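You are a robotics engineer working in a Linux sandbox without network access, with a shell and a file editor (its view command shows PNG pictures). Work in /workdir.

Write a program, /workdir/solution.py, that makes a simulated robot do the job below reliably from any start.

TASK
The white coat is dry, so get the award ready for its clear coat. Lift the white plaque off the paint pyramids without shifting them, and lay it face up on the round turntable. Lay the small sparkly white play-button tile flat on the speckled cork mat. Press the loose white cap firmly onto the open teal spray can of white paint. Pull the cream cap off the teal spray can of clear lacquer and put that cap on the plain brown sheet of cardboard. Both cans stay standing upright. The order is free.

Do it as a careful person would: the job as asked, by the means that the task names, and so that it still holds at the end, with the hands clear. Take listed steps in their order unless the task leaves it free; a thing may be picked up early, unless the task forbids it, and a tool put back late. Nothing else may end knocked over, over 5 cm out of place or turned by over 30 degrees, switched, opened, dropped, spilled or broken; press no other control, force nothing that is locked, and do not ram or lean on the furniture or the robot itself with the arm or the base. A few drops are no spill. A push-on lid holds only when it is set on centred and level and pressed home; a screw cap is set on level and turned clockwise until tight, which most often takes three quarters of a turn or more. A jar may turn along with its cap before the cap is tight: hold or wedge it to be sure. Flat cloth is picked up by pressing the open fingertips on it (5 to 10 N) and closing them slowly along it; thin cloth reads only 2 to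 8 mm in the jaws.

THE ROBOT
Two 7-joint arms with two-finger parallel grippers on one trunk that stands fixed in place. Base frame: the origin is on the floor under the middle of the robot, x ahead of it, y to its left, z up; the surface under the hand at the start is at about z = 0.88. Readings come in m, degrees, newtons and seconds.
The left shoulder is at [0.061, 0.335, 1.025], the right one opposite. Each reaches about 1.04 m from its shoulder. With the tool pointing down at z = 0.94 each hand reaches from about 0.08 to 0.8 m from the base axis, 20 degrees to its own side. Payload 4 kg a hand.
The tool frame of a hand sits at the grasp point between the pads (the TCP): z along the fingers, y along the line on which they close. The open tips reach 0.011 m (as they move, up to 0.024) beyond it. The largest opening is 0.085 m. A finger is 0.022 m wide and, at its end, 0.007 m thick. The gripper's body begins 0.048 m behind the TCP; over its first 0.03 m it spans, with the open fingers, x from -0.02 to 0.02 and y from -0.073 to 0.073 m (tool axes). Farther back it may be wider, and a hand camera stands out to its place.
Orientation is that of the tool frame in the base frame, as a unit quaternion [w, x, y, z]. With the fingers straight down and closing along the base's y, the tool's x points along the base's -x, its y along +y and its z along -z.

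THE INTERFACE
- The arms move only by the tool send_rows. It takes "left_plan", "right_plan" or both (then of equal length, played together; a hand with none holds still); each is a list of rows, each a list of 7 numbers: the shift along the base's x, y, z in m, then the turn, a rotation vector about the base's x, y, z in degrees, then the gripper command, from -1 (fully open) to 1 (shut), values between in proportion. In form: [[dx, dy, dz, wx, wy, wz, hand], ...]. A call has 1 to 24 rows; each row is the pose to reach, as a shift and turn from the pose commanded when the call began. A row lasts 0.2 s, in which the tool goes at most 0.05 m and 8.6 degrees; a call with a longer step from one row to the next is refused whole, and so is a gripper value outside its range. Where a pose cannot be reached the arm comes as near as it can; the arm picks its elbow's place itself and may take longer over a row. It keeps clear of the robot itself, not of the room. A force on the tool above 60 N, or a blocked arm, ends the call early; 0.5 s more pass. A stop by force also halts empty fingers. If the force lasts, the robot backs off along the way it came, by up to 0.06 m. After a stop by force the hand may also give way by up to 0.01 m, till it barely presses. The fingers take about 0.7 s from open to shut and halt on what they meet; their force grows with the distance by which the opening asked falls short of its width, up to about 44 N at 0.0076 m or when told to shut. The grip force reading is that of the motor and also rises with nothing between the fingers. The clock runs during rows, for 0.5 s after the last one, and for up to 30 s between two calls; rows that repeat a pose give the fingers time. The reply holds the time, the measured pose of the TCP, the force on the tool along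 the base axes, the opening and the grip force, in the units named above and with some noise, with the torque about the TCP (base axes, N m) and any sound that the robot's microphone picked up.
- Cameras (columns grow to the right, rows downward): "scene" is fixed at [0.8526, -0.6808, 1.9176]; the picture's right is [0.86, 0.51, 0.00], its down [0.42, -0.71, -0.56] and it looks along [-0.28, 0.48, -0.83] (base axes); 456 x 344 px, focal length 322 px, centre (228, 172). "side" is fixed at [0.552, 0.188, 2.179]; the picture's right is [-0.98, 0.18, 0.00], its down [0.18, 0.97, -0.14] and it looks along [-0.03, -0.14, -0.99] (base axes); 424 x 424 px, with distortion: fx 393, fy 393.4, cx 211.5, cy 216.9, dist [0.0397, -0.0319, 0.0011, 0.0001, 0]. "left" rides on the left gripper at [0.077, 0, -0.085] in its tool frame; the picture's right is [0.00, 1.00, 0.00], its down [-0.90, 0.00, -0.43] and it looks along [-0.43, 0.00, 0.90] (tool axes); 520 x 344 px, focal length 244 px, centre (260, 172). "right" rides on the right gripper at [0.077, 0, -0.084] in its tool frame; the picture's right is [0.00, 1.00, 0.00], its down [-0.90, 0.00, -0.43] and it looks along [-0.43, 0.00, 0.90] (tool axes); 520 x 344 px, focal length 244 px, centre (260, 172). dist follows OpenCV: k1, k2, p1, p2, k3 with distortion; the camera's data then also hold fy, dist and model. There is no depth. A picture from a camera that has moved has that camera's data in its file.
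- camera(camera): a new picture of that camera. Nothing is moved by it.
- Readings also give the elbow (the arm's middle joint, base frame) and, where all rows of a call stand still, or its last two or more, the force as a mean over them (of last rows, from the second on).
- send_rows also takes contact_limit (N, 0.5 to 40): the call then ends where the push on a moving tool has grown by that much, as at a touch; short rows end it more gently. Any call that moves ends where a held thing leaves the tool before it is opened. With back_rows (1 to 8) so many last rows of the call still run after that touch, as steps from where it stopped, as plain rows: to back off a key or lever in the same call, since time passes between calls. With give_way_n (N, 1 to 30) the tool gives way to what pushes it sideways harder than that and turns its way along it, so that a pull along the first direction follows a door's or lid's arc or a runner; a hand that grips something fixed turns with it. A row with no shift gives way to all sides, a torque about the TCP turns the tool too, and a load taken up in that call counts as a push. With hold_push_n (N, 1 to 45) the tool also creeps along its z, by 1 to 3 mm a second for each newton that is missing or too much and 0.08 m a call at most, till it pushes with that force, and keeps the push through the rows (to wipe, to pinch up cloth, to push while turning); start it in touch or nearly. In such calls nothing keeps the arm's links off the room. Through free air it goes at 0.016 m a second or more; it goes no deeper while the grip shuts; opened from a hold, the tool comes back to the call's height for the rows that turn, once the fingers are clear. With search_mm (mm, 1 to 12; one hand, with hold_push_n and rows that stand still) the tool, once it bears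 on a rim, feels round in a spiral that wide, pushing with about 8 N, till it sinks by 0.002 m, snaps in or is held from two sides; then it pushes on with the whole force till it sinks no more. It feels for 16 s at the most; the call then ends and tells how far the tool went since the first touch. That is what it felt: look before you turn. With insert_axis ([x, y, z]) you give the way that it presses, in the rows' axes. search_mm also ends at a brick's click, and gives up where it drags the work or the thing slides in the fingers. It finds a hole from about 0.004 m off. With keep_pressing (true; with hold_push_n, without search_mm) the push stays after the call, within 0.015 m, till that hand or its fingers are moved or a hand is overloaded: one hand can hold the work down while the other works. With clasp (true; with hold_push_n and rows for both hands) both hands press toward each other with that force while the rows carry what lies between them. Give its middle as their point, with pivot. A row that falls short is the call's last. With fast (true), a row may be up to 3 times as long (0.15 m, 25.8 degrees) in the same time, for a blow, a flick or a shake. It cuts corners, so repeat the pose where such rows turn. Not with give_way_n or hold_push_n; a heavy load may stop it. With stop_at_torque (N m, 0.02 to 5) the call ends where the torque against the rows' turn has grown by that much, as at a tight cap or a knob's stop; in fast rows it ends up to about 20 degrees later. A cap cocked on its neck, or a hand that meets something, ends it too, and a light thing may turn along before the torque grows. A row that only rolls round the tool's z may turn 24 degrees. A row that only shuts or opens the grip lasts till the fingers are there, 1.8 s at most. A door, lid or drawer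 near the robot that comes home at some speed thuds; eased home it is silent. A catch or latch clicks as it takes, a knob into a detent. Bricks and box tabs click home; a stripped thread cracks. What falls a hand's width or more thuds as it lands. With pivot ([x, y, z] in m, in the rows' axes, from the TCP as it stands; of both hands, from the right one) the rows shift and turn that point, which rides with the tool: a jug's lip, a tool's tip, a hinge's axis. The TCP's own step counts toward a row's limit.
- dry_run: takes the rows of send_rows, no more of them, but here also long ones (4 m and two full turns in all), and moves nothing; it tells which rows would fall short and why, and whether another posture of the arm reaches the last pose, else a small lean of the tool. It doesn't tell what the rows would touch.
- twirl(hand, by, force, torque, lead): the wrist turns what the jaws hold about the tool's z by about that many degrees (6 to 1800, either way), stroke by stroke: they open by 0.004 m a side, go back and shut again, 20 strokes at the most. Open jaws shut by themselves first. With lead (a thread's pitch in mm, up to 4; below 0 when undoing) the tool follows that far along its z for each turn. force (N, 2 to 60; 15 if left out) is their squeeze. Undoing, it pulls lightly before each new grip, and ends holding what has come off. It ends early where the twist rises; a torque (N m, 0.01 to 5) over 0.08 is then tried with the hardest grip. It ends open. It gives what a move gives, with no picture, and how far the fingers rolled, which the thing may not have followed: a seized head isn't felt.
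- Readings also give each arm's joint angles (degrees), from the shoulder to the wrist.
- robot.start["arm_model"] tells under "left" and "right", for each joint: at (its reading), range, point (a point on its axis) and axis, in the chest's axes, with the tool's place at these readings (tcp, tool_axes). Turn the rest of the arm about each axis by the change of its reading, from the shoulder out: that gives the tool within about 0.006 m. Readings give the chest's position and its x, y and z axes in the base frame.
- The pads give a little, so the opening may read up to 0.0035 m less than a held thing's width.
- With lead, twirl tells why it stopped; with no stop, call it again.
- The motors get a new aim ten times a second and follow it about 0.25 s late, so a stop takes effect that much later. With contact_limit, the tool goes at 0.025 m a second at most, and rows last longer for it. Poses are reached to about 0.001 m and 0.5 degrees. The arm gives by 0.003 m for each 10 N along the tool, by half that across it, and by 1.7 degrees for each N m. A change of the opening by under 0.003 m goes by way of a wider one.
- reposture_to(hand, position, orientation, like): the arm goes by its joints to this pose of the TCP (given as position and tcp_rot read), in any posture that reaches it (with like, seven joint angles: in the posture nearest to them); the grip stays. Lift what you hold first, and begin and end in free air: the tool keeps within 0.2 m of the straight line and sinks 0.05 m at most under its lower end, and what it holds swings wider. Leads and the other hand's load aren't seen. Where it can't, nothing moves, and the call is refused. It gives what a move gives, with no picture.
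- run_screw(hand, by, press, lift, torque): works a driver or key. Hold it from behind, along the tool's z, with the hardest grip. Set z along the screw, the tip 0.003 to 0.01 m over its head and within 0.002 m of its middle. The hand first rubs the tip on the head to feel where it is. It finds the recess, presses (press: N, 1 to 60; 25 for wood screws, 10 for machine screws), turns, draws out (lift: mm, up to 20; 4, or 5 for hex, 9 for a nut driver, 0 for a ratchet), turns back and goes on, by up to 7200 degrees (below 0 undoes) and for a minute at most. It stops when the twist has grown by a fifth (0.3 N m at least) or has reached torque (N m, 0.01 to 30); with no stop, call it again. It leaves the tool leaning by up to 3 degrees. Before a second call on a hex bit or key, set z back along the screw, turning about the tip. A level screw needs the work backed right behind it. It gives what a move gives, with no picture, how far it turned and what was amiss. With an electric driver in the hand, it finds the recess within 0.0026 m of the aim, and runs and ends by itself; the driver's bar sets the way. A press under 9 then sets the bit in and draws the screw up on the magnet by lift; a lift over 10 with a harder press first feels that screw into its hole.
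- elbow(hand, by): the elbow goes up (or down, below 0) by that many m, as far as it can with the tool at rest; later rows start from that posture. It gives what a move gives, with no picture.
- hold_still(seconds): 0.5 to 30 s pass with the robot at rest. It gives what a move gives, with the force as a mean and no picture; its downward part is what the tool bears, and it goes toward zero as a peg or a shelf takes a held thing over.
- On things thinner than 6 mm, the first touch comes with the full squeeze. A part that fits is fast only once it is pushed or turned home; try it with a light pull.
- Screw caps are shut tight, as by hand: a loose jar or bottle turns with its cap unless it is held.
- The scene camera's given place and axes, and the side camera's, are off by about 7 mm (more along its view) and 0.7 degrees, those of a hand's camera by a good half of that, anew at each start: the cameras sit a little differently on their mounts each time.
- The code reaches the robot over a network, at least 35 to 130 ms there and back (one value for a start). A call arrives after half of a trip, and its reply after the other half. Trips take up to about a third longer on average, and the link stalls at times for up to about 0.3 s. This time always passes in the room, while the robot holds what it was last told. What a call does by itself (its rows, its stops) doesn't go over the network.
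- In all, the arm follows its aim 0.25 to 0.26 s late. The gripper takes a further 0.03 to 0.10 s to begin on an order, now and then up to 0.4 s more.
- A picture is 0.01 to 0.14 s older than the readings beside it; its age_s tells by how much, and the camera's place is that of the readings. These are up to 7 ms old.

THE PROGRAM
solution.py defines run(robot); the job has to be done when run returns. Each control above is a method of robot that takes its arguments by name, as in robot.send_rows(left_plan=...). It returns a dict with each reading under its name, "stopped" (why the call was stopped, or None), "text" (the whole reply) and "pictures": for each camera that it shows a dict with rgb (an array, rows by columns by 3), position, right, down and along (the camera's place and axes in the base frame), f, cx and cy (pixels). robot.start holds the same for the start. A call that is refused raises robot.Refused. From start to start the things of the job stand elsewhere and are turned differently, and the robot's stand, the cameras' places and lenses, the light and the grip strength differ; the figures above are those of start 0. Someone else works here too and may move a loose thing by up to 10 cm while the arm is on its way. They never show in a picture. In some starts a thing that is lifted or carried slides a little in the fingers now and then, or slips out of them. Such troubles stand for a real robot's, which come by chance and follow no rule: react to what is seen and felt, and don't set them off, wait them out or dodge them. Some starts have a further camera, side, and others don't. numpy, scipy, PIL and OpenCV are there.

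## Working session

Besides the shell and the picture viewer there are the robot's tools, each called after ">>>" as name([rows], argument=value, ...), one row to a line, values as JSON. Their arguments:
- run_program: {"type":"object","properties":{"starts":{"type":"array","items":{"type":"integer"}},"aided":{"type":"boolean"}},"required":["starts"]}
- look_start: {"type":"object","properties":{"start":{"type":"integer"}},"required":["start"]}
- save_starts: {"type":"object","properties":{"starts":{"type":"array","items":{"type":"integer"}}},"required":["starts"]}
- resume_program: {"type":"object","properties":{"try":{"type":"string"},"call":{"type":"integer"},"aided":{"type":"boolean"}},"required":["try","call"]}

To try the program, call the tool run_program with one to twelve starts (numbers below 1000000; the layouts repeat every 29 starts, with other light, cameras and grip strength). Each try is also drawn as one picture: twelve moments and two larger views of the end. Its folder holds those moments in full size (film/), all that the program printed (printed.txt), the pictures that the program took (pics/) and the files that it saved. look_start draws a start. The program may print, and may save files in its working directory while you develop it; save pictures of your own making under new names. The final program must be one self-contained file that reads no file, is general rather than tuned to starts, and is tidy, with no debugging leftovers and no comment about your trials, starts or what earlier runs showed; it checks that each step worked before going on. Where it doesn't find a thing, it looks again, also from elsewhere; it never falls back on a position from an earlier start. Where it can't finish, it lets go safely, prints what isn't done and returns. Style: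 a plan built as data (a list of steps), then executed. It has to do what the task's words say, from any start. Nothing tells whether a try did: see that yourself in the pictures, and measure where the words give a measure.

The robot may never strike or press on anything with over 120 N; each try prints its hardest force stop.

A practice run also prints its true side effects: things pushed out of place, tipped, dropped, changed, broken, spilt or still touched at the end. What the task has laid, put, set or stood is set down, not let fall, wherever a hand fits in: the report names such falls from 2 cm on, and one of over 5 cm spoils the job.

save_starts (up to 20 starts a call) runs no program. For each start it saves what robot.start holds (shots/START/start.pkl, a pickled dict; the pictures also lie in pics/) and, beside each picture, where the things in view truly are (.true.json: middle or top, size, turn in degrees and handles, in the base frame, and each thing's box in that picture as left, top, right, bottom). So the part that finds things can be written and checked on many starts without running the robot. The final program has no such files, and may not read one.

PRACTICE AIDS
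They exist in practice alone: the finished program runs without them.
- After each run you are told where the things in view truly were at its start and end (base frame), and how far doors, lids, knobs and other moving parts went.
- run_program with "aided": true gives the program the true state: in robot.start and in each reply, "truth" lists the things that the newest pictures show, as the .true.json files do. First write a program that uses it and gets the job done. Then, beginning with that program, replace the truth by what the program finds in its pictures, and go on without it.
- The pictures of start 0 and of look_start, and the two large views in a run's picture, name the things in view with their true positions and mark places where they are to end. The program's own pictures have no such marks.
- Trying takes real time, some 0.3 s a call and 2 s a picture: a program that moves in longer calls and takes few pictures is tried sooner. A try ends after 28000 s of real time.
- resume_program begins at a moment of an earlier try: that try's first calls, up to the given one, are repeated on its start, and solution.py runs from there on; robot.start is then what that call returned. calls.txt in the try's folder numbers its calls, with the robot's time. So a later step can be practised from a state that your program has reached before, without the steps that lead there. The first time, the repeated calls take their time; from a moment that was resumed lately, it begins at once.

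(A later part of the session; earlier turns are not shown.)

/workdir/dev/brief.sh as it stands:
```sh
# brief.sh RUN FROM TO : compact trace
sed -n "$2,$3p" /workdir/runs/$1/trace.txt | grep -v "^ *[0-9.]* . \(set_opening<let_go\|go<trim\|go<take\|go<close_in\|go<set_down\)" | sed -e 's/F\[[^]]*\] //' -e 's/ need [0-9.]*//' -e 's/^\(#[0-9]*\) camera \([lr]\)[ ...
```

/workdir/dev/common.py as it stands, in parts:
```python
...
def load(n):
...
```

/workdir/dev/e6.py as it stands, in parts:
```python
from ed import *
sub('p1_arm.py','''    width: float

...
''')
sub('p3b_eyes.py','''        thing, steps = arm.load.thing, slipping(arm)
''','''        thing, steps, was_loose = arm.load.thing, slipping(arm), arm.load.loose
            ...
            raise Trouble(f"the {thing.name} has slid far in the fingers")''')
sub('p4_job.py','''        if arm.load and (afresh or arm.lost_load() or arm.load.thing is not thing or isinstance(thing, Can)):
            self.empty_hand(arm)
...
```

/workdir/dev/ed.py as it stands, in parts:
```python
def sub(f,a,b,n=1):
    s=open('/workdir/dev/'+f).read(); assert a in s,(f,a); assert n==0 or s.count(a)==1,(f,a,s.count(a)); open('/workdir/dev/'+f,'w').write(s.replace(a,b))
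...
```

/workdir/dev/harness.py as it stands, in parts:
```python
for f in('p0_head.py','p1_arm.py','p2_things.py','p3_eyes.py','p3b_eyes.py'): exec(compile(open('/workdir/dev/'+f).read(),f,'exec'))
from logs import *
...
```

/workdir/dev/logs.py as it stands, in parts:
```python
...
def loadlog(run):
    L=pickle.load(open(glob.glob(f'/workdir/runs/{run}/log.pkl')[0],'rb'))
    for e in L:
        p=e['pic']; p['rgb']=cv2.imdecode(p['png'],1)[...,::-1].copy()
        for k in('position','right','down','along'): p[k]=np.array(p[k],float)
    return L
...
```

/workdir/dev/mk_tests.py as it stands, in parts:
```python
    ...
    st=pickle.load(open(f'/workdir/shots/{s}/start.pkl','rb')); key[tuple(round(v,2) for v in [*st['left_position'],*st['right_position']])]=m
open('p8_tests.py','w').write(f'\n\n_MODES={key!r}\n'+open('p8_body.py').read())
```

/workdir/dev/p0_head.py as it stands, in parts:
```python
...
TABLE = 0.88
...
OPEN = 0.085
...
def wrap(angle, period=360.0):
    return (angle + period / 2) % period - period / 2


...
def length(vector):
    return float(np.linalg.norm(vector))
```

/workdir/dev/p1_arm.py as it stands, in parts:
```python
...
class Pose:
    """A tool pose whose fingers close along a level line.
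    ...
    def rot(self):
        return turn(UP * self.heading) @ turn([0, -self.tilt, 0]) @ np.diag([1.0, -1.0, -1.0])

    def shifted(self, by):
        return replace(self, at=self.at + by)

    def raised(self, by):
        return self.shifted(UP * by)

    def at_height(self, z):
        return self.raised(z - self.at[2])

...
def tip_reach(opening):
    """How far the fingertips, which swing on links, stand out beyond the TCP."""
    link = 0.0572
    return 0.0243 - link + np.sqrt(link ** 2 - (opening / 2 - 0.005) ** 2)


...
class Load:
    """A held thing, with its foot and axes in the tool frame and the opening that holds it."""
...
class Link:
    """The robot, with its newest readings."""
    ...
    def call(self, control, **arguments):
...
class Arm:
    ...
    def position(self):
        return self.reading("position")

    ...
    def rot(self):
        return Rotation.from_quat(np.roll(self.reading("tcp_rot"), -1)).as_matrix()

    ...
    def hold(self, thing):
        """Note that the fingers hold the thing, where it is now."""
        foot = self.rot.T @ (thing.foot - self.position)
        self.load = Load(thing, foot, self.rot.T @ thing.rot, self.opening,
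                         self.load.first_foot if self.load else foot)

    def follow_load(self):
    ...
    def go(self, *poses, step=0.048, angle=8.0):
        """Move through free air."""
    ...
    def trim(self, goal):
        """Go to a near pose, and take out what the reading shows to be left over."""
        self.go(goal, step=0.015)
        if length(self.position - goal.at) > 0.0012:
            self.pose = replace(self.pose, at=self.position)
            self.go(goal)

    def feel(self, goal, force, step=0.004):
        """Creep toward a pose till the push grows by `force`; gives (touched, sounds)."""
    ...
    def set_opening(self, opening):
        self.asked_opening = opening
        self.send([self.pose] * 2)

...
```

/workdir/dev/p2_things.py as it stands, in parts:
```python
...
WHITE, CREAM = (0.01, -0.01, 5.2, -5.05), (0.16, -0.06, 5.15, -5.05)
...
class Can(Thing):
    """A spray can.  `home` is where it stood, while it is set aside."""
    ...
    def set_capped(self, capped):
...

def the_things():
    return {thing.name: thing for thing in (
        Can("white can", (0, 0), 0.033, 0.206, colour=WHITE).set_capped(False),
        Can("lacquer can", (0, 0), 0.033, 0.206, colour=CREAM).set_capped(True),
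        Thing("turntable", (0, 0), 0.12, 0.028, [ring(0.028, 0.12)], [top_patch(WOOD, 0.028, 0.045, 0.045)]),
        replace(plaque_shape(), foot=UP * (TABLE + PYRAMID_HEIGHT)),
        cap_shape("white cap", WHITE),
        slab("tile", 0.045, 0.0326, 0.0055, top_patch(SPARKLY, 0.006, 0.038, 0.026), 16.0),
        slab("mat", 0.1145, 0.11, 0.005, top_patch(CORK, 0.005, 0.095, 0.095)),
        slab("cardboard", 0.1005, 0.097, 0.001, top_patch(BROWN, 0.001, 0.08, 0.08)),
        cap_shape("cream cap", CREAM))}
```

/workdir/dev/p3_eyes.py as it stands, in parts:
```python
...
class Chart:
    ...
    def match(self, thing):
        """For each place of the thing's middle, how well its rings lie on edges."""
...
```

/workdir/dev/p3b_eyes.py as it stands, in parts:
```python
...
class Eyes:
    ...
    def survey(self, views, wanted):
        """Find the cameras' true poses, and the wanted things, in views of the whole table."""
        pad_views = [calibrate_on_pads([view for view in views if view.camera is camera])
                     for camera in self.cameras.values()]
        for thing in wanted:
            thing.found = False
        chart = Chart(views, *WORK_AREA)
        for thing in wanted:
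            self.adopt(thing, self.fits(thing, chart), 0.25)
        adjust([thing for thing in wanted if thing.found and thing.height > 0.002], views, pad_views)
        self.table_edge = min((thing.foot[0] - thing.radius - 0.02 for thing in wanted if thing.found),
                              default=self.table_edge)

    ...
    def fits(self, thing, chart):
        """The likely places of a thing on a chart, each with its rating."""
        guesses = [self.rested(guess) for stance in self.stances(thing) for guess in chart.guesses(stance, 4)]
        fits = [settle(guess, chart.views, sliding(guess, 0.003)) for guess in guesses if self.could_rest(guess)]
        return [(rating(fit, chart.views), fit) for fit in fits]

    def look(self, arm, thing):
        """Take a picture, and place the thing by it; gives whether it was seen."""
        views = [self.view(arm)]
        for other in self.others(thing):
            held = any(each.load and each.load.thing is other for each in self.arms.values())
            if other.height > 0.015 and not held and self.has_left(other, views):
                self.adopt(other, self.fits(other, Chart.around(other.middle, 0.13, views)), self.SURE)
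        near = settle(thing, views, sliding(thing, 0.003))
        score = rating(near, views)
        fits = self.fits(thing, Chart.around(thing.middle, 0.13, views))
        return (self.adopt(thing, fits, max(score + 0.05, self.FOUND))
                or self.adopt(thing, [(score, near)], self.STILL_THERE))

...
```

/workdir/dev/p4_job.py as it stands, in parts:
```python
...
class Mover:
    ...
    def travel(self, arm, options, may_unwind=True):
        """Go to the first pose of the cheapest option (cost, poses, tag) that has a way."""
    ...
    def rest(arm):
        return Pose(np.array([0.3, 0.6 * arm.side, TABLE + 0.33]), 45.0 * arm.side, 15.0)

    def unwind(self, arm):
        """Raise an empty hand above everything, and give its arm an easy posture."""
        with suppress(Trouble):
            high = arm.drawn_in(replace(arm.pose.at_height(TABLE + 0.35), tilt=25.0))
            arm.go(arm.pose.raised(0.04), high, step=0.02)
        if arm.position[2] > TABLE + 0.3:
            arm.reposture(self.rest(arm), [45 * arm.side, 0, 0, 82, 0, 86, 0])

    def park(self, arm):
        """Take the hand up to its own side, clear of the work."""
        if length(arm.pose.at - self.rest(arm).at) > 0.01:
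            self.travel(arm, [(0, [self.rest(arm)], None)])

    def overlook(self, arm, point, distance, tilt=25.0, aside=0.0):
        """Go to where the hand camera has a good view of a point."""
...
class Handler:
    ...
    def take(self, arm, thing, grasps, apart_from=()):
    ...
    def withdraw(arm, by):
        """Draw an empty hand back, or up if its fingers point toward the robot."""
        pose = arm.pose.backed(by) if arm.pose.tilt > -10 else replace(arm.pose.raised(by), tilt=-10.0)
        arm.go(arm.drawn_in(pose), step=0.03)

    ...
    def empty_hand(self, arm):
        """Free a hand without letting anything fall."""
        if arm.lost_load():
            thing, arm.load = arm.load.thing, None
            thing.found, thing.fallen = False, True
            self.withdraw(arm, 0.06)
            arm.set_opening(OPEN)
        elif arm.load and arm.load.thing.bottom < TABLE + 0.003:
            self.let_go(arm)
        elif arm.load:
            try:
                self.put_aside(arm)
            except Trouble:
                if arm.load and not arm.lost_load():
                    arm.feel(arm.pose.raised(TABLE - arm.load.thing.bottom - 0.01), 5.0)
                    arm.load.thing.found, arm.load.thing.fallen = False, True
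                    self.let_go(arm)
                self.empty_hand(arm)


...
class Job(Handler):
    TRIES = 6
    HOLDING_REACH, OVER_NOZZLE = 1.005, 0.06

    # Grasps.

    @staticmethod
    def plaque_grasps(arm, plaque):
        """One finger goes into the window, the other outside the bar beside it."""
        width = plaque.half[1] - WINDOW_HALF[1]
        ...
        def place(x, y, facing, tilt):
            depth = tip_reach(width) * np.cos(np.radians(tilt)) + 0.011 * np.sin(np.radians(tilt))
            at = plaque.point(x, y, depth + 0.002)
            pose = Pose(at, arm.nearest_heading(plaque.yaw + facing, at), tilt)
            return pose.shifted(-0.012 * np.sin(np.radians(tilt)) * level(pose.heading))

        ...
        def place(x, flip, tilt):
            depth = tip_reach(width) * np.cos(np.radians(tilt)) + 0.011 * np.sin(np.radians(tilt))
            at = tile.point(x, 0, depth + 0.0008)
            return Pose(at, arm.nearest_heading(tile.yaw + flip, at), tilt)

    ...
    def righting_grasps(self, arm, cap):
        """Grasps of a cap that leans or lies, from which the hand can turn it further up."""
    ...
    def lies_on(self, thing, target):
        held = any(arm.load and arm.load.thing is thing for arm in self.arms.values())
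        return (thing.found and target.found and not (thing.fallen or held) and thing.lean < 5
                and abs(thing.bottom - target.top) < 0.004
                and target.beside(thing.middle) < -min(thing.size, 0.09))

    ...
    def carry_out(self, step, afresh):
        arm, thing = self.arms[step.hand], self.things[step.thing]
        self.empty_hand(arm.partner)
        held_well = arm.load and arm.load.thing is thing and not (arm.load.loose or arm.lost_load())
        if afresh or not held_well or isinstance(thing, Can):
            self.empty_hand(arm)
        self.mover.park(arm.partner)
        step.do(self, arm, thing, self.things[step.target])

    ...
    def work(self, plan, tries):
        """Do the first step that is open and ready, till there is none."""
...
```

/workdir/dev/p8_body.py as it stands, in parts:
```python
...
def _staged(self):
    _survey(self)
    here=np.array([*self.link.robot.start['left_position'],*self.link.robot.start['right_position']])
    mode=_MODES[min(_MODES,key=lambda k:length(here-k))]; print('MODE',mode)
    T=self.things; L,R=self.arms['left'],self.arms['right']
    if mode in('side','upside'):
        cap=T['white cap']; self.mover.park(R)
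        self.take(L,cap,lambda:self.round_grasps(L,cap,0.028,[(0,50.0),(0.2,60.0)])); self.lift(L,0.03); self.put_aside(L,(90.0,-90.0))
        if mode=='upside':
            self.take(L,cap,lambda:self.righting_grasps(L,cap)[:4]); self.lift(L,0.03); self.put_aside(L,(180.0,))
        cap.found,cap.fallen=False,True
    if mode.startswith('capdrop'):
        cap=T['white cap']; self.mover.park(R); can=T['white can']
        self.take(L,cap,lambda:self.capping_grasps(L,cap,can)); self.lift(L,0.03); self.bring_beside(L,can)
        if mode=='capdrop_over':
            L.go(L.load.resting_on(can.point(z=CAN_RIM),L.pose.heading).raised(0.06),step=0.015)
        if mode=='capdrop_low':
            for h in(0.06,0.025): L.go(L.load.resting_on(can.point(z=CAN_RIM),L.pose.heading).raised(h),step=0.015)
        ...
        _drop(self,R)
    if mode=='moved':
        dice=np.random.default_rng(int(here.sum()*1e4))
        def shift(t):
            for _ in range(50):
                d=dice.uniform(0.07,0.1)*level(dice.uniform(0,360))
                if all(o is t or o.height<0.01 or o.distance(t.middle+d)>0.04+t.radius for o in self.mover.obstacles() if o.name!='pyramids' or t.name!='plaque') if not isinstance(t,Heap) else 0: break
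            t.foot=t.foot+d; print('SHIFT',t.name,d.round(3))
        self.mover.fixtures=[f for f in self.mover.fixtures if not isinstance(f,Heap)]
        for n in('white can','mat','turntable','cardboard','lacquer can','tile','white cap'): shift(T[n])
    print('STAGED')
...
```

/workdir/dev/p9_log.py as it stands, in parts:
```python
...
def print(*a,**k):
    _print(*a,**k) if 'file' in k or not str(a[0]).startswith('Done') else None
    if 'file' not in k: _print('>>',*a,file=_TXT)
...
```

```bash
cd /workdir/dev; cat ed.py; mkdir -p bak3; cp p*.py bak3/; cat > e7.py <<'E'
from ed import *
sub('p2_things.py','''        Can("white can", (0, 0), 0.033, 0.206, colour=WHITE).set_capped(False),
        Can("lacquer can", (0, 0), 0.033, 0.206, colour=CREAM).set_capped(True),
''','''        Can("lacquer can", (0, 0), 0.033, 0.206, colour=CREAM).set_capped(True),
        Can("white can", (0, 0), 0.033, 0.206, colour=WHITE).set_capped(False),
''')
sub('p2_things.py','''def the_things():
''','''def the_things():
    """In the order of the search: the capped can first, as an open can's outline fits it too."""
''')
sub('p3b_eyes.py','self.fits(thing, chart), 0.25)','self.fits(thing, chart), self.FOUND)')
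sub('p1_arm.py','''        self.load = Load(thing, foot, self.rot.T @ thing.rot, self.opening,
                         self.load.first_foot if self.load else foot)
''','''        first_foot = self.load.first_foot if self.holds(thing) else foot
        self.load = Load(thing, foot, self.rot.T @ thing.rot, self.opening, first_foot)

    def holds(self, thing):
        return self.load is not None and self.load.thing is thing
''')
sub('p3b_eyes.py','any(each.load and each.load.thing is other for each in self.arms.values())','any(each.holds(other) for each in self.arms.values())')
sub('p4_job.py','any(arm.load and arm.load.thing is thing for arm in self.arms.values())','any(arm.holds(thing) for arm in self.arms.values())')
sub('p4_job.py','arm.load and arm.load.thing is thing and not (arm.load.loose','arm.holds(thing) and not (arm.load.loose')
sub('p4_job.py','''    def park(self, arm):
        """Take the hand up to its own side, clear of the work."""
        if length(arm.pose.at - self.rest(arm).at) > 0.01:
            self.travel(arm, [(0, [self.rest(arm)], None)])
''','''    def park(self, arm, may_unwind=True):
        """Take the hand up to its own side, clear of the work."""
        if length(arm.pose.at - self.rest(arm).at) > 0.01:
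            self.travel(arm, [(0, [self.rest(arm)], None)], may_unwind)

    def make_room(self, arm):
        """Park the other hand.  If this one bars its way, this one goes first."""
        try:
            self.park(arm.partner, may_unwind=False)
        except Trouble:
            if not arm.load:
                self.park(arm)
            self.park(arm.partner)
''')
sub('p4_job.py','''        self.mover.park(arm.partner)
        step.do(''','''        self.mover.make_room(arm)
        step.do(''')
sub('p4_job.py','''            self.mover.park(arm.partner)
            self.mover.overlook(''','''            self.mover.make_room(arm)
            self.mover.overlook(''')
sub('p4_job.py','TRIES = 6','TRIES = 12')
sub('p4_job.py','''            self.withdraw(arm, 0.06)
            arm.set_opening(OPEN)
''','''            with suppress(Trouble):
                self.withdraw(arm, 0.06)
            arm.set_opening(OPEN)
''')
sub('p8_body.py','''self.take(L,cap,lambda:self.righting_grasps(L,cap)[:4])''','''self.take(L,cap,lambda:[g for g in self.righting_grasps(L,cap) if g.place.args in((0,50.0,0),(0,60.0,0),(180,-40.0,0))])''')
sub('p8_body.py','''        self.mover.fixtures=[f for f in self.mover.fixtures if not isinstance(f,Heap)]
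''','')
sub('p8_body.py','''if o.name!='pyramids' or t.name!='plaque') if not isinstance(t,Heap) else 0: break''','''if not isinstance(o,Heap)): break''')
E
python3 e7.py; grep -n "o.height" p8_body.py; cat mk_tests.py; grep -n "Trouble\|search" ../runs/012_start11/trace.txt ../runs/012_start1/trace.txt | cut -c1-220
```

```text
def sub(f,a,b,n=1):
    s=open('/workdir/dev/'+f).read(); assert a in s,(f,a); assert n==0 or s.count(a)==1,(f,a,s.count(a)); open('/workdir/dev/'+f,'w').write(s.replace(a,b))
def between(f,a,b,new):
    s=open('/workdir/dev/'+f).read(); i=s.index(a); j=s.index(b,i+1) if b else len(s); open('/workdir/dev/'+f,'w').write(s[:i]+new+s[j:])
43:                if all(o is t or o.height<0.01 or o.distance(t.middle+d)>0.04+t.radius for o in self.mover.obstacles() if not isinstance(o,Heap)): break
import pickle,sys
modes=eval(sys.argv[1]); key={}
for s,m in modes.items():
    st=pickle.load(open(f'/workdir/shots/{s}/start.pkl','rb')); key[tuple(round(v,2) for v in [*st['left_position'],*st['right_position']])]=m
open('p8_tests.py','w').write(f'\n\n_MODES={key!r}\n'+open('p8_body.py').read())
../runs/012_start11/trace.txt:163:   = search OK [0.63 0.60 0.59] need 0.43 moved 257.7 cream cap mid [0.7412, -0.2136, 0.9054] yaw 0 lean 0.0 err 0.2,1.4,0.4 truetilt 0
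../runs/012_start11/trace.txt:196:>> Trouble: the right hand finds no way to where it is needed.
../runs/012_start11/trace.txt:197:>> Trouble: the right hand finds no way to where it is needed.
../runs/012_start1/trace.txt:67:>> Trouble: the left hand finds no way to where it is needed.
```

```bash
cd /workdir/dev; python3 - <<'E'
from logs import *
for r in ['012_start22','012_start24','012_start25','012_start1','012_start11','009_start0','009_start8','010_start13']:
    L=loadlog(r)
    print(r,[(e['tag'],e['read'][e['cam']+'_grasp_force']) for e in L if 'look_in_hand' in e['who']][:9])
E
```

```text
012_start22 [('white cap', 44.1), ('white cap', 44.9), ('white cap', 44.5), ('white cap', 43.9), ('white cap', 42.0), ('white cap', 42.1), ('tile', 44.3), ('tile', 44.4), ('tile', 44.1)]
012_start24 [('white cap', 20.4), ('white cap', 20.5), ('white cap', 20.6), ('white cap', 20.5), ('white cap', 20.6), ('tile', 20.5), ('tile', 21.0), ('tile', 20.8), ('plaque', 20.6)]
012_start25 [('white cap', 32.0), ('white cap', 31.9), ('white cap', 31.5), ('white cap', 31.7), ('white cap', 31.5), ('tile', 32.0), ('tile', 31.8), ('tile', 31.6), ('plaque', 31.9)]
012_start1 [('white cap', 44.0), ('white cap', 43.4), ('white cap', 42.5), ('white cap', 42.5), ('white cap', 42.9), ('white cap', 43.2), ('tile', 43.3), ('tile', 42.9), ('plaque', 43.7)]
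012_start11 [('cream cap', 39.5), ('white cap', 39.5), ('white cap', 39.2), ('white cap', 39.4), ('white cap', 39.5), ('tile', 39.3), ('tile', 39.5), ('plaque', 39.6), ('plaque', 39.9)]
009_start0 [('white cap', 43.4), ('white cap', 43.5), ('white cap', 43.6), ('white cap', 43.7), ('tile', 43.1), ('tile', 43.6), ('tile', 43.6), ('plaque', 43.3), ('plaque', 44.4)]
009_start8 [('white cap', 38.9), ('white cap', 0.2), ('white cap', 38.9), ('white cap', 39.2), ('white cap', 39.0), ('tile', 39.2), ('tile', 39.5), ('tile', 39.8), ('plaque', 39.7)]
010_start13 [('white cap', 32.5), ('white cap', 32.2), ('white cap', 35.7), ('white cap', 34.2), ('white cap', 35.2), ('white cap', 34.4), ('white cap', 34.2), ('white cap', 34.9), ('tile', 35.5)]
```

```bash
cd /workdir/dev; python3 logs.py 012_start22 "[36,37,48,67]" 2 1.4; grep -n "send_rows" ../runs/012_start22/calls.txt | sed -n 60,75p | cut -c1-200
```

```text
103:103 192.1 s send_rows
104:104 193.3 s send_rows
105:105 194.3 s send_rows
107:107 195.2 s send_rows
110:110 198.1 s send_rows
112:112 199.5 s send_rows
114:114 200.9 s send_rows
115:115 203.3 s send_rows
116:116 204.1 s send_rows
117:117 205.2 s send_rows
118:118 206.6 s send_rows
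119:119 208.0 s send_rows
122:122 211.0 s send_rows
123:123 212.0 s send_rows
124:124 213.7 s send_rows
126:126 216.1 s send_rows
```

View /workdir/dev/m.png

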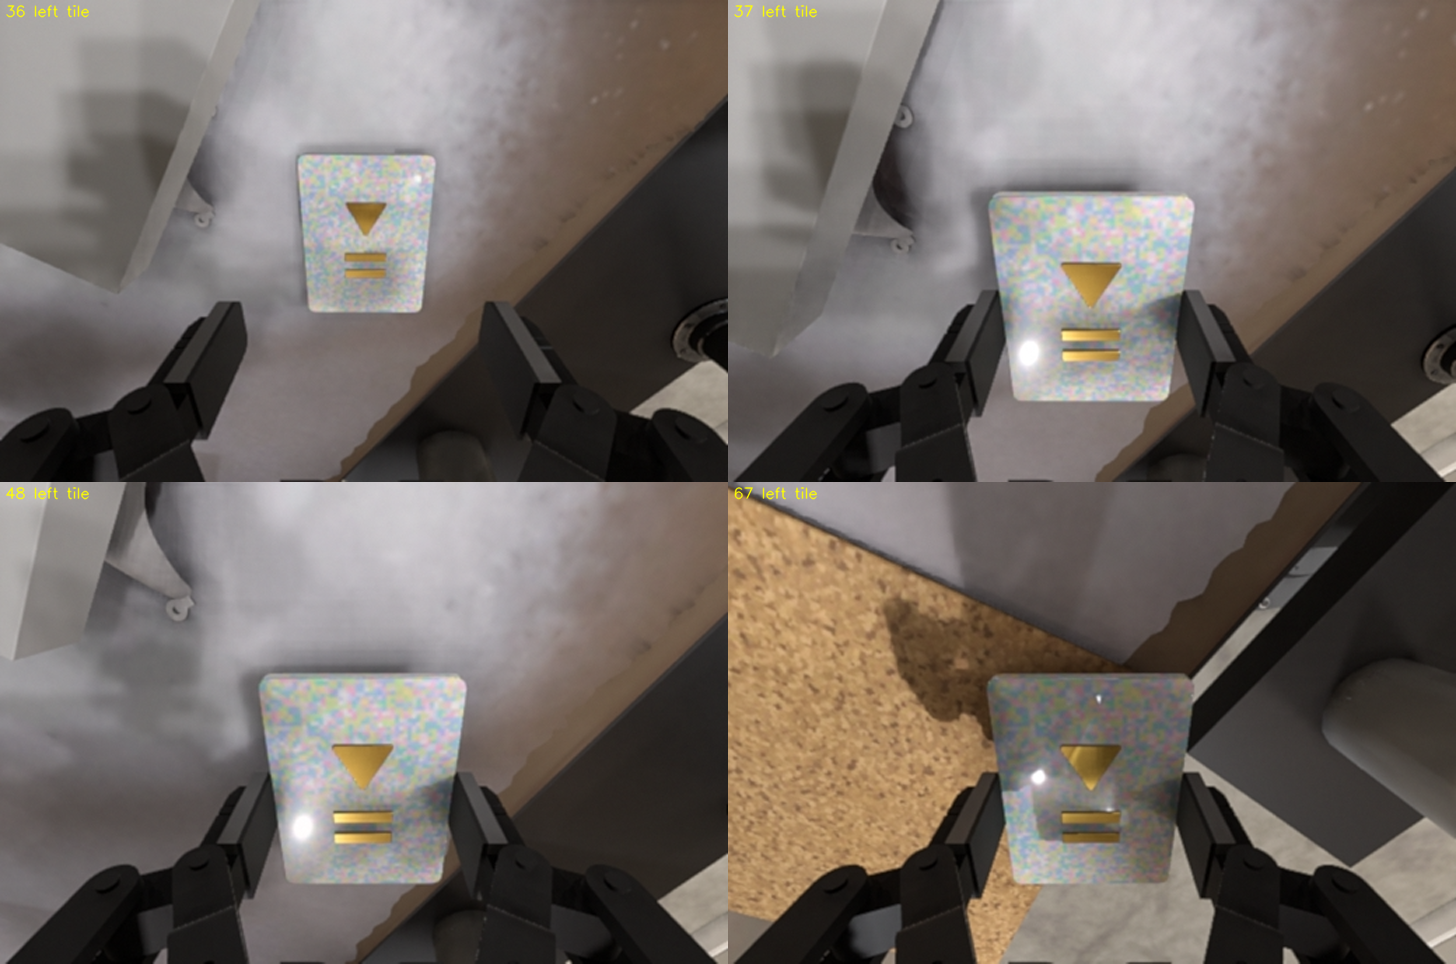

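```bash
cd /workdir/dev; cat > x1.py <<'E'

def run(robot):
    link=Link(robot); L=Arm(link,'left'); R=Arm(link,'right'); L.partner=R; R.partner=L
    W=0.0652
    def tile():
        r=link.call('camera',camera='left')
        t=[t for t in r['truth'] if t['name']=='opal play button'][0]
        return np.array(t['centre']),t['yaw']
    for squeeze in (0.0,W-0.004,0.0,W-0.004,0.0,W-0.004,0.0,W-0.004):
        L.set_opening(OPEN); L.go(L.pose.at_height(0.96))
        c,yaw=tile(); h=L.pose.heading+wrap(yaw-L.pose.heading,180)
        p=Pose(np.array([c[0],c[1],TABLE+tip_reach(W)+0.0008]),h,0.0)
        L.go(p.raised(0.03)); L.feel(p,5.0,step=0.005); L.trim(p)
        L.set_opening(W+0.004); L.set_opening(squeeze); L.set_opening(squeeze)
        t0=link.readings['time']; s=f"sq {squeeze:.3f} op {L.opening} f {link.readings['left_grasp_force']} z {L.position[2]:.4f} F {link.readings['left_force']}"
        try:
            L.go(p.raised(0.03),step=0.008)
            for k in range(5):
                L.go(p.raised(0.03).shifted(np.array([-0.03,0.05,0])),p.raised(0.03),step=0.02)
            s+=f" held {link.readings['time']-t0:.1f}s op {L.opening} tile {tile()[0]}"
            L.go(p.raised(0.001),step=0.01)
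        except Trouble as e:
            s+=f" LOST after {link.readings['time']-t0:.1f}s {str(e)[20:90]} {link.readings.get('heard')}"
            with suppress(Trouble): L.go(L.pose.raised(0.002))
        print(s)
E
cat p0_head.py p1_arm.py x1.py > ../solution.py
```

```text
(no output)
```

>>> resume_program(try="012_start22", call=116, aided=true)

```text
start 22: the program ran to its end; ended at 336 s after 111 calls; force stops 0; side effects: opal play button was let fall 3 cm into its place; picture: runs/013_start22/film.png
truly, at the start (base frame, m): painted plaque middle [0.539, 0.027, 0.936], turned -90.0 degrees; turntable top [0.41, -0.2, 0.909], turned -90.0 degrees; opal play button middle [0.332, 0.15, 0.883], turned 123.0 degrees; cork mat top [0.367, 0.54, 0.885], turned 100.0 degrees; white paint spray can middle [0.57, 0.37, 0.97], turned 38.0 degrees; lacquer spray can middle [0.643, -0.372, 0.97], turned -38.0 degrees; cardboard scrap middle [0.522, -0.537, 0.881], turned 9.0 degrees; turntable plate middle [0.41, -0.2, 0.902], turned to 0.0 degrees (shut 0.0, open 360.0); spray can cap middle [0.39, 0.25, 0.905], turned -90.0 degrees; paint pyramid middle [0.493, -0.035, 0.903], turned -79.0 degrees; white paint nozzle middle [0.57, 0.37, 1.072], slid to -0.0 (shut 0.0, open 0.003); paint pyramid middle [0.476, 0.07, 0.903], turned -91.0 degrees; paint pyramid middle [0.617, -0.034, 0.903], turned -82.0 degrees; used tape loop middle [0.571, -0.233, 0.888], turned -95.0 degrees; paint pyramid middle [0.598, 0.08, 0.903], turned -52.0 degrees; spray can cap middle [0.643, -0.372, 1.061], turned -38.0 degrees
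truly, at the end (base frame, m): painted plaque middle [0.539, 0.027, 0.936], turned -90.0 degrees; turntable top [0.41, -0.2, 0.909], turned -90.0 degrees; opal play button middle [0.323, 0.179, 0.883], turned 116.0 degrees; cork mat top [0.367, 0.54, 0.885], turned 100.0 degrees; white paint spray can middle [0.572, 0.37, 0.97], turned 38.0 degrees; lacquer spray can middle [0.643, -0.372, 0.97], turned -38.0 degrees; cardboard scrap middle [0.522, -0.537, 0.881], turned 9.0 degrees; paint pyramid middle [0.476, 0.07, 0.903], turned -91.0 degrees; paint pyramid middle [0.493, -0.035, 0.903], turned -79.0 degrees; paint pyramid middle [0.598, 0.08, 0.903], turned -52.0 degrees; spray can cap middle [0.572, 0.37, 1.061], turned -104.0 degrees; paint pyramid middle [0.617, -0.034, 0.903], turned -82.0 degrees; cork mat middle [0.367, 0.54, 0.882], turned 102.0 degrees; turntable plate middle [0.41, -0.2, 0.902], turned to 0.0 degrees (shut 0.0, open 360.0); spray can cap middle [0.335, -1.0, 1.061], turned -75.0 degrees; spray can cap middle [0.643, -0.372, 1.061], turned -38.0 degrees
truly, parts that move: turntable plate turns from 0 (shut) to 360 (open) degrees: 0 at the start, 0 to 0 on the way, 0 at the end; white paint nozzle slides from 0 (shut) to 3 (open) mm: -0 at the start, -0 to -0 on the way, -0 at the end; glue gun trigger slides from 0 (shut) to 10 (open) mm: -0 at the start, -0 to -0 on the way, -0 at the end
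sq 0.000 op 0.0646 f 44.7 z 0.8982 F [0.3, -0.1, -0.5] LOST after 2.8s opped: stopped in row 5 (left hand): the held thing left the tool; the None
sq 0.061 op 0.0653 f 13.0 z 0.8980 F [-0.4, 0.6, 0.9] LOST after 2.3s opped: stopped in row 4 (left hand): the held thing left the tool; the None
sq 0.000 op 0.065 f 44.7 z 0.8984 F [-0.3, 0.3, 0.2] LOST after 7.8s opped: stopped in row 3 (left hand): the held thing left the tool; the None
sq 0.061 op 0.065 f 13.0 z 0.8986 F [-0.6, 0.9, -0.8] LOST after 9.8s opped: stopped in row 4 (left hand): the held thing left the tool; the None
sq 0.000 op 0.0648 f 45.0 z 0.8982 F [-0.4, -1.0, 0.4] LOST after 8.7s opped: stopped in row 6 (left hand): the held thing left the tool; the None
sq 0.061 op 0.065 f 13.5 z 0.8980 F [-0.9, -0.7, 0.2] LOST after 6.4s opped: stopped in row 5 (left hand): the held thing left the tool; the None
sq 0.000 op 0.0653 f 44.5 z 0.8989 F [-0.4, -0.2, 2.2] LOST after 2.0s opped: stopped in row 4 (left hand): the held thing left the tool; the None
sq 0.061 op 0.0647 f 13.8 z 0.8986 F [0.0, 0.1, 0.5] LOST after 10.7s opped: stopped in row 6 (left hand): the held thing left the tool; the None
```

```bash
cd /workdir/runs/012_start1; grep -n "take<lay_tile" trace.txt | cut -c1-120; t=$(grep "trim<take<lay_tile" trace.txt | head -1 | awk '{print $1}'); grep " $t s" calls.txt
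```

```text
88: 124.5 L go<travel<choose<approach<take<lay_tile n12 p[0.372, 0.1492, 0.9975] h-79 t-1 F[0.2, -1.0, 0.0] op0.0853 J[1
91: 125.9 L go<close_in<approach<take<lay_tile n1 p[0.3718, 0.1482, 0.9579] h-79 t-0 F[0.3, -0.1, -0.1] op0.0853 J[153, 
94: 127.5 L go<take<lay_tile n1 p[0.3718, 0.1479, 0.943] h-79 t-0 F[0.3, 0.2, -0.2] op0.0853 J[154, -36, 97, 112, 39, 68
95: 129.9 L feel<take<lay_tile n9 p[0.3722, 0.151, 0.898] h-79 t-0 F[-0.5, 0.5, -0.6] op0.0853 J[157, -40, 102, 116, 45,
96: 130.6 L go<trim<take<lay_tile n1 p[0.3726, 0.1513, 0.8981] h-79 t-0 F[0.3, -0.2, 0.1] op0.0853 J[157, -40, 102, 116,
97: 131.8 L set_opening<take<lay_tile n2 p[0.3726, 0.1513, 0.8981] h-79 t-0 F[0.2, 0.2, 0.2] op0.0692 J[157, -40, 102, 1
98: 133.0 L set_opening<take<lay_tile n2 p[0.3726, 0.1513, 0.8984] h-79 t-0 F[0.2, 0.3, 0.8] op0.0647 J[157, -40, 102, 1
77 130.6 s send_rows
```

>>> resume_program(try="012_start1", call=77, aided=true)

```text
start 1: the program ran to its end; ended at 303 s after 139 calls; force stops 0; side effects: opal button is still touched; picture: runs/014_start1/film.png
truly, at the start (base frame, m): painted plaque middle [0.539, 0.027, 0.936], turned -90.0 degrees; turntable top [0.41, -0.2, 0.909], turned -90.0 degrees; opal play button middle [0.374, 0.151, 0.883], turned 101.0 degrees; cork mat top [0.411, 0.504, 0.885], turned 0.0 degrees; white paint spray can middle [0.618, 0.269, 0.97], turned -99.0 degrees; lacquer spray can middle [0.668, -0.277, 0.97], turned -1.0 degrees; cardboard scrap middle [0.489, -0.617, 0.881], turned -70.0 degrees; spray can cap middle [0.39, 0.25, 0.905], turned -90.0 degrees; turntable plate middle [0.41, -0.2, 0.902], turned to 0.0 degrees (shut 0.0, open 360.0); paint pyramid middle [0.493, -0.035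, 0.903], turned -79.0 degrees; paint pyramid middle [0.476, 0.07, 0.903], turned -91.0 degrees; white paint nozzle middle [0.618, 0.269, 1.072], slid to -0.0 (shut 0.0, open 0.003); paint pyramid middle [0.617, -0.034, 0.903], turned -82.0 degrees; spray can cap middle [0.668, -0.277, 1.061], turned -1.0 degrees; used tape loop middle [0.571, -0.234, 0.888], turned -95.0 degrees; paint pyramid middle [0.598, 0.08, 0.903], turned -52.0 degrees
truly, at the end (base frame, m): painted plaque middle [0.539, 0.027, 0.936], turned -90.0 degrees; turntable top [0.41, -0.2, 0.909], turned -90.0 degrees; opal play button middle [0.37, 0.151, 0.884], turned 101.0 degrees; cork mat top [0.411, 0.504, 0.885], turned 0.0 degrees; white paint spray can middle [0.618, 0.269, 0.97], turned -99.0 degrees; lacquer spray can middle [0.668, -0.277, 0.97], turned -1.0 degrees; cardboard scrap middle [0.489, -0.617, 0.881], turned -70.0 degrees; paint pyramid middle [0.476, 0.07, 0.903], turned -91.0 degrees; paint pyramid middle [0.493, -0.035, 0.903], turned -79.0 degrees; paint pyramid middle [0.598, 0.08, 0.903], turned -52.0 degrees; paint pyramid middle [0.617, -0.034, 0.903], turned -82.0 degrees; spray can cap middle [0.618, 0.269, 1.061], turned -94.0 degrees; turntable plate middle [0.41, -0.2, 0.902], turned to 0.0 degrees (shut 0.0, open 360.0); cork mat middle [0.411, 0.504, 0.882], turned 2.0 degrees; used tape loop middle [0.571, -0.234, 0.888], turned -95.0 degrees
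truly, parts that move: turntable plate turns from 0 (shut) to 360 (open) degrees: 0 at the start, 0 to 0 on the way, 0 at the end; white paint nozzle slides from 0 (shut) to 3 (open) mm: -0 at the start, -0 to -0 on the way, -0 at the end
sq 0.000 op 0.0652 f 42.8 z 0.8982 F [-0.3, -0.2, 0.1] held 10.5s op 0.0652 tile [0.375 0.15  0.913]
sq 0.061 op 0.0648 f 17.1 z 0.8980 F [-0.3, -0.8, 0.4] held 10.2s op 0.0648 tile [0.373 0.151 0.913]
sq 0.000 op 0.0649 f 43.5 z 0.8986 F [0.4, 0.2, -0.3] held 10.6s op 0.0649 tile [0.372 0.151 0.912]
sq 0.061 op 0.0649 f 16.5 z 0.8991 F [0.7, -0.4, 0.4] held 10.3s op 0.0649 tile [0.372 0.15  0.912]
sq 0.000 op 0.0648 f 42.9 z 0.8979 F [-1.2, 0.0, 3.4] held 10.2s op 0.0648 tile [0.372 0.151 0.913]
sq 0.061 op 0.0649 f 17.0 z 0.8978 F [1.1, -0.1, 0.5] held 10.3s op 0.0649 tile [0.371 0.151 0.913]
sq 0.000 op 0.0648 f 43.2 z 0.8979 F [-1.0, 0.0, 2.8] held 10.4s op 0.0648 tile [0.371 0.152 0.912]
sq 0.061 op 0.0646 f 16.8 z 0.8981 F [-0.3, 0.0, -0.4] held 10.2s op 0.0646 tile [0.37  0.151 0.912]
```

```bash
cd /workdir/dev; git status 2>/dev/null | head -2; grep -n "make_room\|TRIES\|def holds" p*.py; sh brief.sh 012_start11 150 215 200 | grep -v "^#.*picture" | cut -c1-180
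```

```text
p1_arm.py:143:    def holds(self, thing):
p4_job.py:118:    def make_room(self, arm):
p4_job.py:383:    TRIES = 12
p4_job.py:681:        self.mover.make_room(arm)
p4_job.py:687:            self.mover.make_room(arm)
p4_job.py:695:            ready = [step for k, step in enumerate(open_steps) if tries[step] < self.TRIES
 206.8 R feel<set_down<lay<lay_plaque n14 p[0.533, -0.2039, 0.9385] h90 t24 op0.0322 J[4, 29, 6, 92, -30, 62, 107]  stopped in row 9 (right hand): the force on the tool changed by 
 209.5 R go<let_go<set_down<lay n3 p[0.5319, -0.2206, 0.9752] h90 t24 op0.0539 J[2, 27, 6, 90, -29, 67, 106]  
 210.5 R go<withdraw<let_go<set_down n2 p[0.5336, -0.246, 1.0293] h90 t24 op0.0852 J[0, 24, 7, 83, -27, 77, 104]  
   = look OK [0.71] moved 0.6 plaque mid [0.4601, -0.1997, 0.9176] yaw -0 lean 0.0 err 0.1,0.3,-0.4 truetilt 0
 217.1 R go<travel<overlook<find n19 p[0.574, -0.244, 1.17] h-35 t15 op0.0852 J[31, 22, 26, 59, 0, 89, -42]  
 219.7 R go<travel<overlook<find n8 p[0.4448, -0.3039, 1.1088] h5 t40 op0.0852 J[41, -19, 25, 122, 24, 37, -23]  
 222.7 R go<travel<overlook<find n8 p[0.5825, -0.3433, 1.1699] h45 t15 op0.0852 J[135, -35, 104, 59, 28, 93, 27]  
   = search OK [0.63 0.60 0.59] moved 257.7 cream cap mid [0.7412, -0.2136, 0.9054] yaw 0 lean 0.0 err 0.2,1.4,0.4 truetilt 0
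   dry can_follow<route<travel<choose right hand would fall short: row 4, 5, 6 (row 4: joint 1 at its end (1 is at the shoulder); short by 0.022 m and 13.0 degrees; another posture
   dry can_follow<route<travel<choose right hand would fall short: row 6, 7, 8 (row 6: joint 1 at its end (1 is at the shoulder); short by 0.024 m and 13.0 degrees; another posture
   dry can_follow<route<travel<choose right hand would fall short: row 4, 5, 6 (row 4: joint 1 at its end (1 is at the shoulder); short by 0.021 m and 14.0 degrees; another posture
   dry can_follow<route<travel<choose right hand would fall short: row 4, 5, 6 (row 4: joint 1 at its end (1 is at the shoulder); short by 0.031 m and 16.0 degrees; another posture
   dry can_follow<route<travel<choose right hand would fall short: row 6, 7, 8 (row 6: joint 1 at its end (1 is at the shoulder); short by 0.033 m and 15.0 degrees; another posture
   dry can_follow<route<travel<choose right hand would fall short: row 4, 5, 6 (row 4: joint 1 at its end (1 is at the shoulder); short by 0.034 m and 16.0 degrees; another posture
   dry can_follow<route<travel<choose right hand would fall short: row 4, 5, 6 (row 4: joint 1 at its end (1 is at the shoulder); short by 0.038 m and 17.0 degrees; another posture
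   dry can_follow<route<travel<choose right hand would fall short: row 6, 7, 8 (row 6: joint 1 at its end (1 is at the shoulder); short by 0.041 m and 16.0 degrees; another posture
   dry can_follow<route<travel<choose right hand would fall short: row 4, 5, 6 (row 4: joint 1 at its end (1 is at the shoulder); short by 0.044 m and 17.0 degrees; another posture
   dry can_follow<route<travel<choose right hand would fall short: row 4, 5, 6 (row 4: joint 1 at its end (1 is at the shoulder); short by 0.014 m and 11.0 degrees; another posture
   dry can_follow<route<travel<choose right hand would fall short: row 6, 7, 8 (row 6: joint 1 at its end (1 is at the shoulder); short by 0.015 m and 10.0 degrees; another posture
   dry can_follow<route<travel<choose right hand would fall short: row 4, 5, 6 (row 4: joint 1, 6 at its end (1 is at the shoulder); short by 0.009 m and 10.0 degrees; another post
   dry can_follow<route<travel<choose right hand would fall short: row 4, 5, 6 (row 4: joint 1 at its end (1 is at the shoulder); short by 0.038 m and 17.0 degrees; another posture
   dry can_follow<route<travel<choose right hand would fall short: row 6, 7, 8 (row 6: joint 1 at its end (1 is at the shoulder); short by 0.04 m and 16.0 degrees; another posture 
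   dry can_follow<route<travel<choose right hand would fall short: row 4, 5, 6 (row 4: joint 1 at its end (1 is at the shoulder); short by 0.044 m and 17.0 degrees; another posture
   dry can_follow<route<travel<choose right hand would fall short: row 4, 5, 6 (row 4: joint 1 at its end (1 is at the shoulder); short by 0.028 m and 22.0 degrees; another posture
   dry can_follow<route<travel<choose right hand would fall short: row 6, 7, 8 (row 6: joint 1 at its end (1 is at the shoulder); short by 0.03 m and 21.0 degrees; another posture 
   dry can_follow<route<travel<choose right hand would fall short: row 4, 5, 6 (row 4: joint 1 at its end (1 is at the shoulder); short by 0.02 m and 22.0 degrees; another posture 
 263.6 R go<travel<choose<approach n14 p[0.7018, -0.1997, 1.004] h-20 t24 op0.0852 J[164, -58, 94, 70, 82, 89, -74]  
   = look OK [0.60] moved 0.7 cream cap mid [0.7415, -0.2142, 0.9054] yaw 0 lean 0.0 err 0.5,0.8,0.4 truetilt 0
   = look OK [0.58] moved 0.1 cream cap mid [0.7416, -0.2142, 0.9054] yaw 0 lean 0.0 err 0.6,0.8,0.4 truetilt 0
 274.9 R feel<take<lay_cap n9 p[0.7412, -0.2144, 0.9133] h-20 t24 op0.0852 J[164, -67, 98, 70, 89, 82, -74]  
 276.9 R set_opening<take<lay_cap n2 p[0.7412, -0.2144, 0.9138] h-20 t24 op0.0694 J[164, -67, 98, 70, 89, 82, -74]  
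 278.1 R set_opening<take<lay_cap n2 p[0.7411, -0.2143, 0.914] h-20 t24 op0.0651 J[164, -67, 98, 70, 89, 82, -74]  
 279.5 R go<lift<lay_cap n4 p[0.7407, -0.2146, 0.9448] h-20 t24 op0.0651 J[164, -65, 97, 68, 87, 85, -72]  
   = look_in_hand OK [0.61 0.54] moved 0.9 cream cap mid [0.7408, -0.2141, 0.9356] yaw 0 lean 0.1 err 0.8,0.9,-0.4 truetilt 0
>> Trouble: the right hand finds no way to where it is needed.
>> Trouble: the right hand finds no way to where it is needed.
 311.5 R go<travel<carry<put_aside n6 p[0.811, -0.216, 0.9446] h-20 t24 op0.0651 J[172, -69, 100, 46, 88, 84, -57]  
   = look_in_hand OK [0.59 0.51] moved 0.7 cream cap mid [0.8118, -0.2158, 0.9355] yaw -0 lean 0.2 err 0.8,0.2,-0.5 truetilt 0
 316.6 R feel<set_down<put_aside<empty_hand n14 p[0.8098, -0.2147, 0.9141] h-20 t24 op0.0651 J[171, -71, 100, 50, 89, 82, -61]  stopped in row 10 (right hand): the force on the too
 319.2 R go<let_go<set_down<put_aside n3 p[0.7948, -0.2089, 0.9522] h-20 t25 op0.085 J[171, -67, 99, 51, 88, 84, -61]  
 320.2 R go<withdraw<let_go<set_down n2 p[0.7703, -0.1991, 1.0056] h-20 t25 op0.085 J[171, -62, 98, 51, 85, 89, -61]  
   = look OK [0.59] moved 0.4 cream cap mid [0.8103, -0.2142, 0.9054] yaw -0 lean 0.0 err 0.3,0.8,0.4 truetilt 0
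 325.1 R go<travel<choose<approach n2 p[0.7695, -0.2081, 1.0048] h-6 t24 op0.085 J[165, -63, 94, 56, 83, 85, -48]  
   = look OK [0.57] moved 0.1 cream cap mid [0.8104, -0.2141, 0.9054] yaw -0 lean 0.0 err 0.4,0.9,0.4 truetilt 0
   = look OK [0.57] moved 0.1 cream cap mid [0.8102, -0.2141, 0.9054] yaw -0 lean 0.0 err 0.2,0.9,0.4 truetilt 0
```

```bash
cd /workdir/runs; python3 - <<'E'
import pickle,glob,re,numpy as np
st=pickle.load(open('/workdir/shots/0/start.pkl','rb'))
m=st['arm_model']['left']
print({k:v for k,v in m.items() if k not in('joints',)} if isinstance(m,dict) else m)
for j in m.get('joints',[]): print(j)
for f in sorted(glob.glob('009_*/trace.txt')+glob.glob('01[12]_*/trace.txt')):
    out=[]
    for l in open(f):
        r=re.match(r'\s*\S+ ([LR]) (go<lift\S*|go<travel<park\S*|set_opening<take<pull\S*) .*J\[(.*?)\]',l)
        if r:
            J=eval(r[3]); out.append(f"{r[1]}{'p' if 'park' in r[2] else ''}{J[0]}/{J[1]}")
    print(f[:12],' '.join(out)[:200])
E
```

```text
{'at': [15.46, 3.2, -15.5, 67.5, 0.91, 109.41, 149.38], 'range': [[-175.0, 175.0], [-126.0, 126.0], [-175.0, 175.0], [2.0, 145.0], [-175.0, 175.0], [-117.0, 117.0], [-175.0, 175.0]], 'point': [[0.06, 0.33, -0.1284], [0.0614, 0.3352, 0.0], [0.0745, 0.3382, 0.2101], [0.0825, 0.3296, 0.4202], [0.2484, 0.2239, 0.4896], [0.3343, 0.1729, 0.5248], [0.3342, 0.1727, 0.3573]], 'axis': [[0.0, 0.0, -1.0], [0.2666, 0.9638, 0.0], [0.0539, -0.0149, 0.9984], [0.514, 0.8576, -0.0149], [0.8115, -0.4806, 0.3324], [0.5096, 0.8604, 0.0], [0.0001, 0.0, -1.0]], 'slides': [False, False, False, False, False, False, False], 'tcp': [0.3342, 0.1727, 0.2153], 'tool_axes': [[-1.0, 0.0002, -0.0001], [0.0002, 1.0, 0.0], [0.0001, 0.0, -1.0]]}
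009_start0/t Rp-12/-5 L11/6 L21/24 L-113/-27 Lp-150/-18 Lp-150/-20 R16/48 Rp-28/-5 Rp-30/-4 L-137/-83 L-137/-83 R11/49 R11/49 Lp-101/-37 Lp-142/-14 Rp41/-19 Lp-115/-5 Rp37/-16
009_start15/ Rp-45/-4 L26/11 L35/19 Lp-24/-4 Lp-26/-4 R12/47 Rp-52/-3 Rp-54/-3 L61/71 L61/71 R-4/39 R-4/39 Lp84/-30 Lp62/-34 R-35/29 Lp57/-30 Lp58/-31 Lp58/-31 Lp57/-30 Rp58/-31 Lp61/-33 Rp56/-30
009_start17/ Rp-3/-6 L-14/-3 L-9/4 Lp-52/-3 R37/40 Rp-16/-7 Rp-20/-5 L-95/-73 L-95/-73 R-10/2 R-10/2 Lp-80/-53 Lp-124/-6 R57/-39 Rp34/-15 Lp-118/-5 Rp30/-13
009_start26/ Rp-58/-3 L24/5 L25/24 Lp-20/-2 Lp-23/-4 R2/53 R-1/44 Rp47/-24 L44/76 L44/76 R35/23 R35/23 Lp15/-22 Lp3/-6 Rp48/-23 Lp6/-7 Rp43/-20
009_start3/t Rp-4/-6 L-11/10 L6/34 Lp-52/-3 R26/44 Rp-16/-5 Rp-19/-4 L24/79 L24/79 R10/37 R10/37 Lp-76/33 Lp-112/33 Rp-44/-4 Lp-112/33 Rp-47/-3
009_start41/ Rp-1/-6 L26/17 L70/15 Lp44/16 R23/51 Rp-14/-6 Rp-18/-5 L77/77 L77/77 R22/35 R22/35 Lp73/29 Lp53/13 Rp-57/-3 Lp69/8 Rp-64/-3
009_start8/t Rp-2/-6 L14/16 L-17/21 L25/19 L-22/18 Lp-61/-3 R19/47 R-24/50 Rp-64/-3 L32/77 L32/77 R-11/38 R-11/38 Lp-56/40 Lp-112/33 R-2/47 Rp-29/-4 Lp-113/33 Rp-30/-4
009_start9/t Rp-3/-6 L-3/-2 L17/16 Lp-47/-3 R35/35 R-50/48 Rp-82/-3 L39/81 L39/81 R-34/28 R-34/28 Lp-59/31 Lp-111/34 R-24/42 Rp45/-21 Lp-112/33 Rp34/-15
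011_start0/t Rp-12/-5 L11/23 L100/-45 L163/-51 L158/-42 L168/-53 L121/-14 L170/-44 Lp31/-12 Lp27/-12 R16/48 Rp-27/-5 Rp-30/-4 L19/82 L19/82 R11/49 R11/49 Lp27/-16 Lp17/-9 Rp41/-19 Lp23/-11 Rp40/-17
011_start1/t Rp1/-7 L98/-43 Rp13/-9 L32/20 Rp38/-18 Rp51/-26 L-158/-24 Lp-149/7 L-102/-91 L-102/-91 R46/35 R46/35 Lp-95/-42 Lp-132/-8 Rp-13/-5 Lp-134/-8 Rp-16/-5
011_start11/ Lp-21/-4 Rp-2/-6 L68/63 L68/63 R21/27 R21/27 Rp-2/-6 L1/12 L12/21 Lp-42/-2 Lp-43/-3 R23/51 Rp32/-15 Lp-39/-3 Rp29/-14
011_start13/ Rp-2/-6 L26/27 L-39/46 L2/29 L-32/45 L-2/24 Lp-83/-3 R27/45 Rp-19/-6 Rp-22/-5 L-108/-74 L-108/-74 R9/28 R9/28 Lp-61/-32 Lp-76/-3 Rp-7/-6 Lp-72/-2 Rp-9/-5
011_start20/ Lp-12/-5 Rp-1/-6 L52/67 L52/67 R18/39 R18/39 Rp-2/-6 L17/9 L25/25 Lp-31/-3 Lp-32/-4 R19/48 R58/71 R5/31 Rp-32/-4 Lp-27/-4 Rp-36/-4
011_start21/ Rp-2/-6 L26/10 L-63/58 L-62/35 L0/7 L20/26 Lp-53/-3 Lp-53/-3 R27/44 Rp-13/-4 Rp-16/-4 L-111/-71 L-112/-70 R9/24 R9/24 Lp-75/29 Lp-110/35 Rp-32/-3 Lp-108/37 Rp-34/-3
012_start1/t Rp4/-7 L98/-43 L166/-51 L154/-37 Lp26/-12 R29/46 Rp-8/-7 Rp-12/-5 L47/54 L48/54 R17/28 R17/28 Lp121/19 Lp92/5 R-4/22 Rp-41/-3 Lp93/5 Rp-43/-3
012_start11/ Lp-21/-4 Rp-1/-6 L68/63 L68/63 R20/27 R20/27 Rp-3/-5 L0/13 L11/21 Lp-44/-3 R22/51 R164/-65 R168/-69 Rp62/-34 Lp-40/-3 Rp57/-30
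012_start13/ Rp-2/-6 L10/29 L84/48 L0/30 L14/56 L9/61 L6/66 L47/63 L14/19 Lp-47/-3 R27/45 Rp-18/-6 Rp-22/-4 Lp-25/-4 Lp0/-6 Lp30/-14 Lp50/-25 Lp57/-30 Lp57/-30 Lp57/-31 Lp58/-31 Lp58/-31 Lp58/-31 Lp59/-31 Rp-33/-4
012_start22/ Rp-1/-6 L20/6 L-45/22 L1/33 L-114/-19 L-116/-20 L-92/11 Rp4/-7 L-74/5 Lp-92/-3 R30/45 Rp62/-34 L-119/-69 L-119/-69 R158/-40 R158/-40 Lp-69/-27 Lp-83/-3 R123/-54 Rp55/-30 Lp-75/-2 Rp53/-27
012_start24/ Rp-12/-5 L120/0 L104/13 Lp46/16 R33/40 Rp-26/-7 Rp-29/-4 L74/85 L74/85 R-6/20 R-7/20 Rp-25/-4 Lp62/9 Rp-29/-4
012_start25/ Rp-5/-6 L7/8 L21/18 Lp-149/7 R26/44 Rp-17/-5 Rp-20/-4 L-117/-94 L-117/-94 R14/44 R14/44 Lp-115/-42 Lp-154/-22 R-3/37 Rp-40/-3 Lp-147/-17 Rp-47/-3
```

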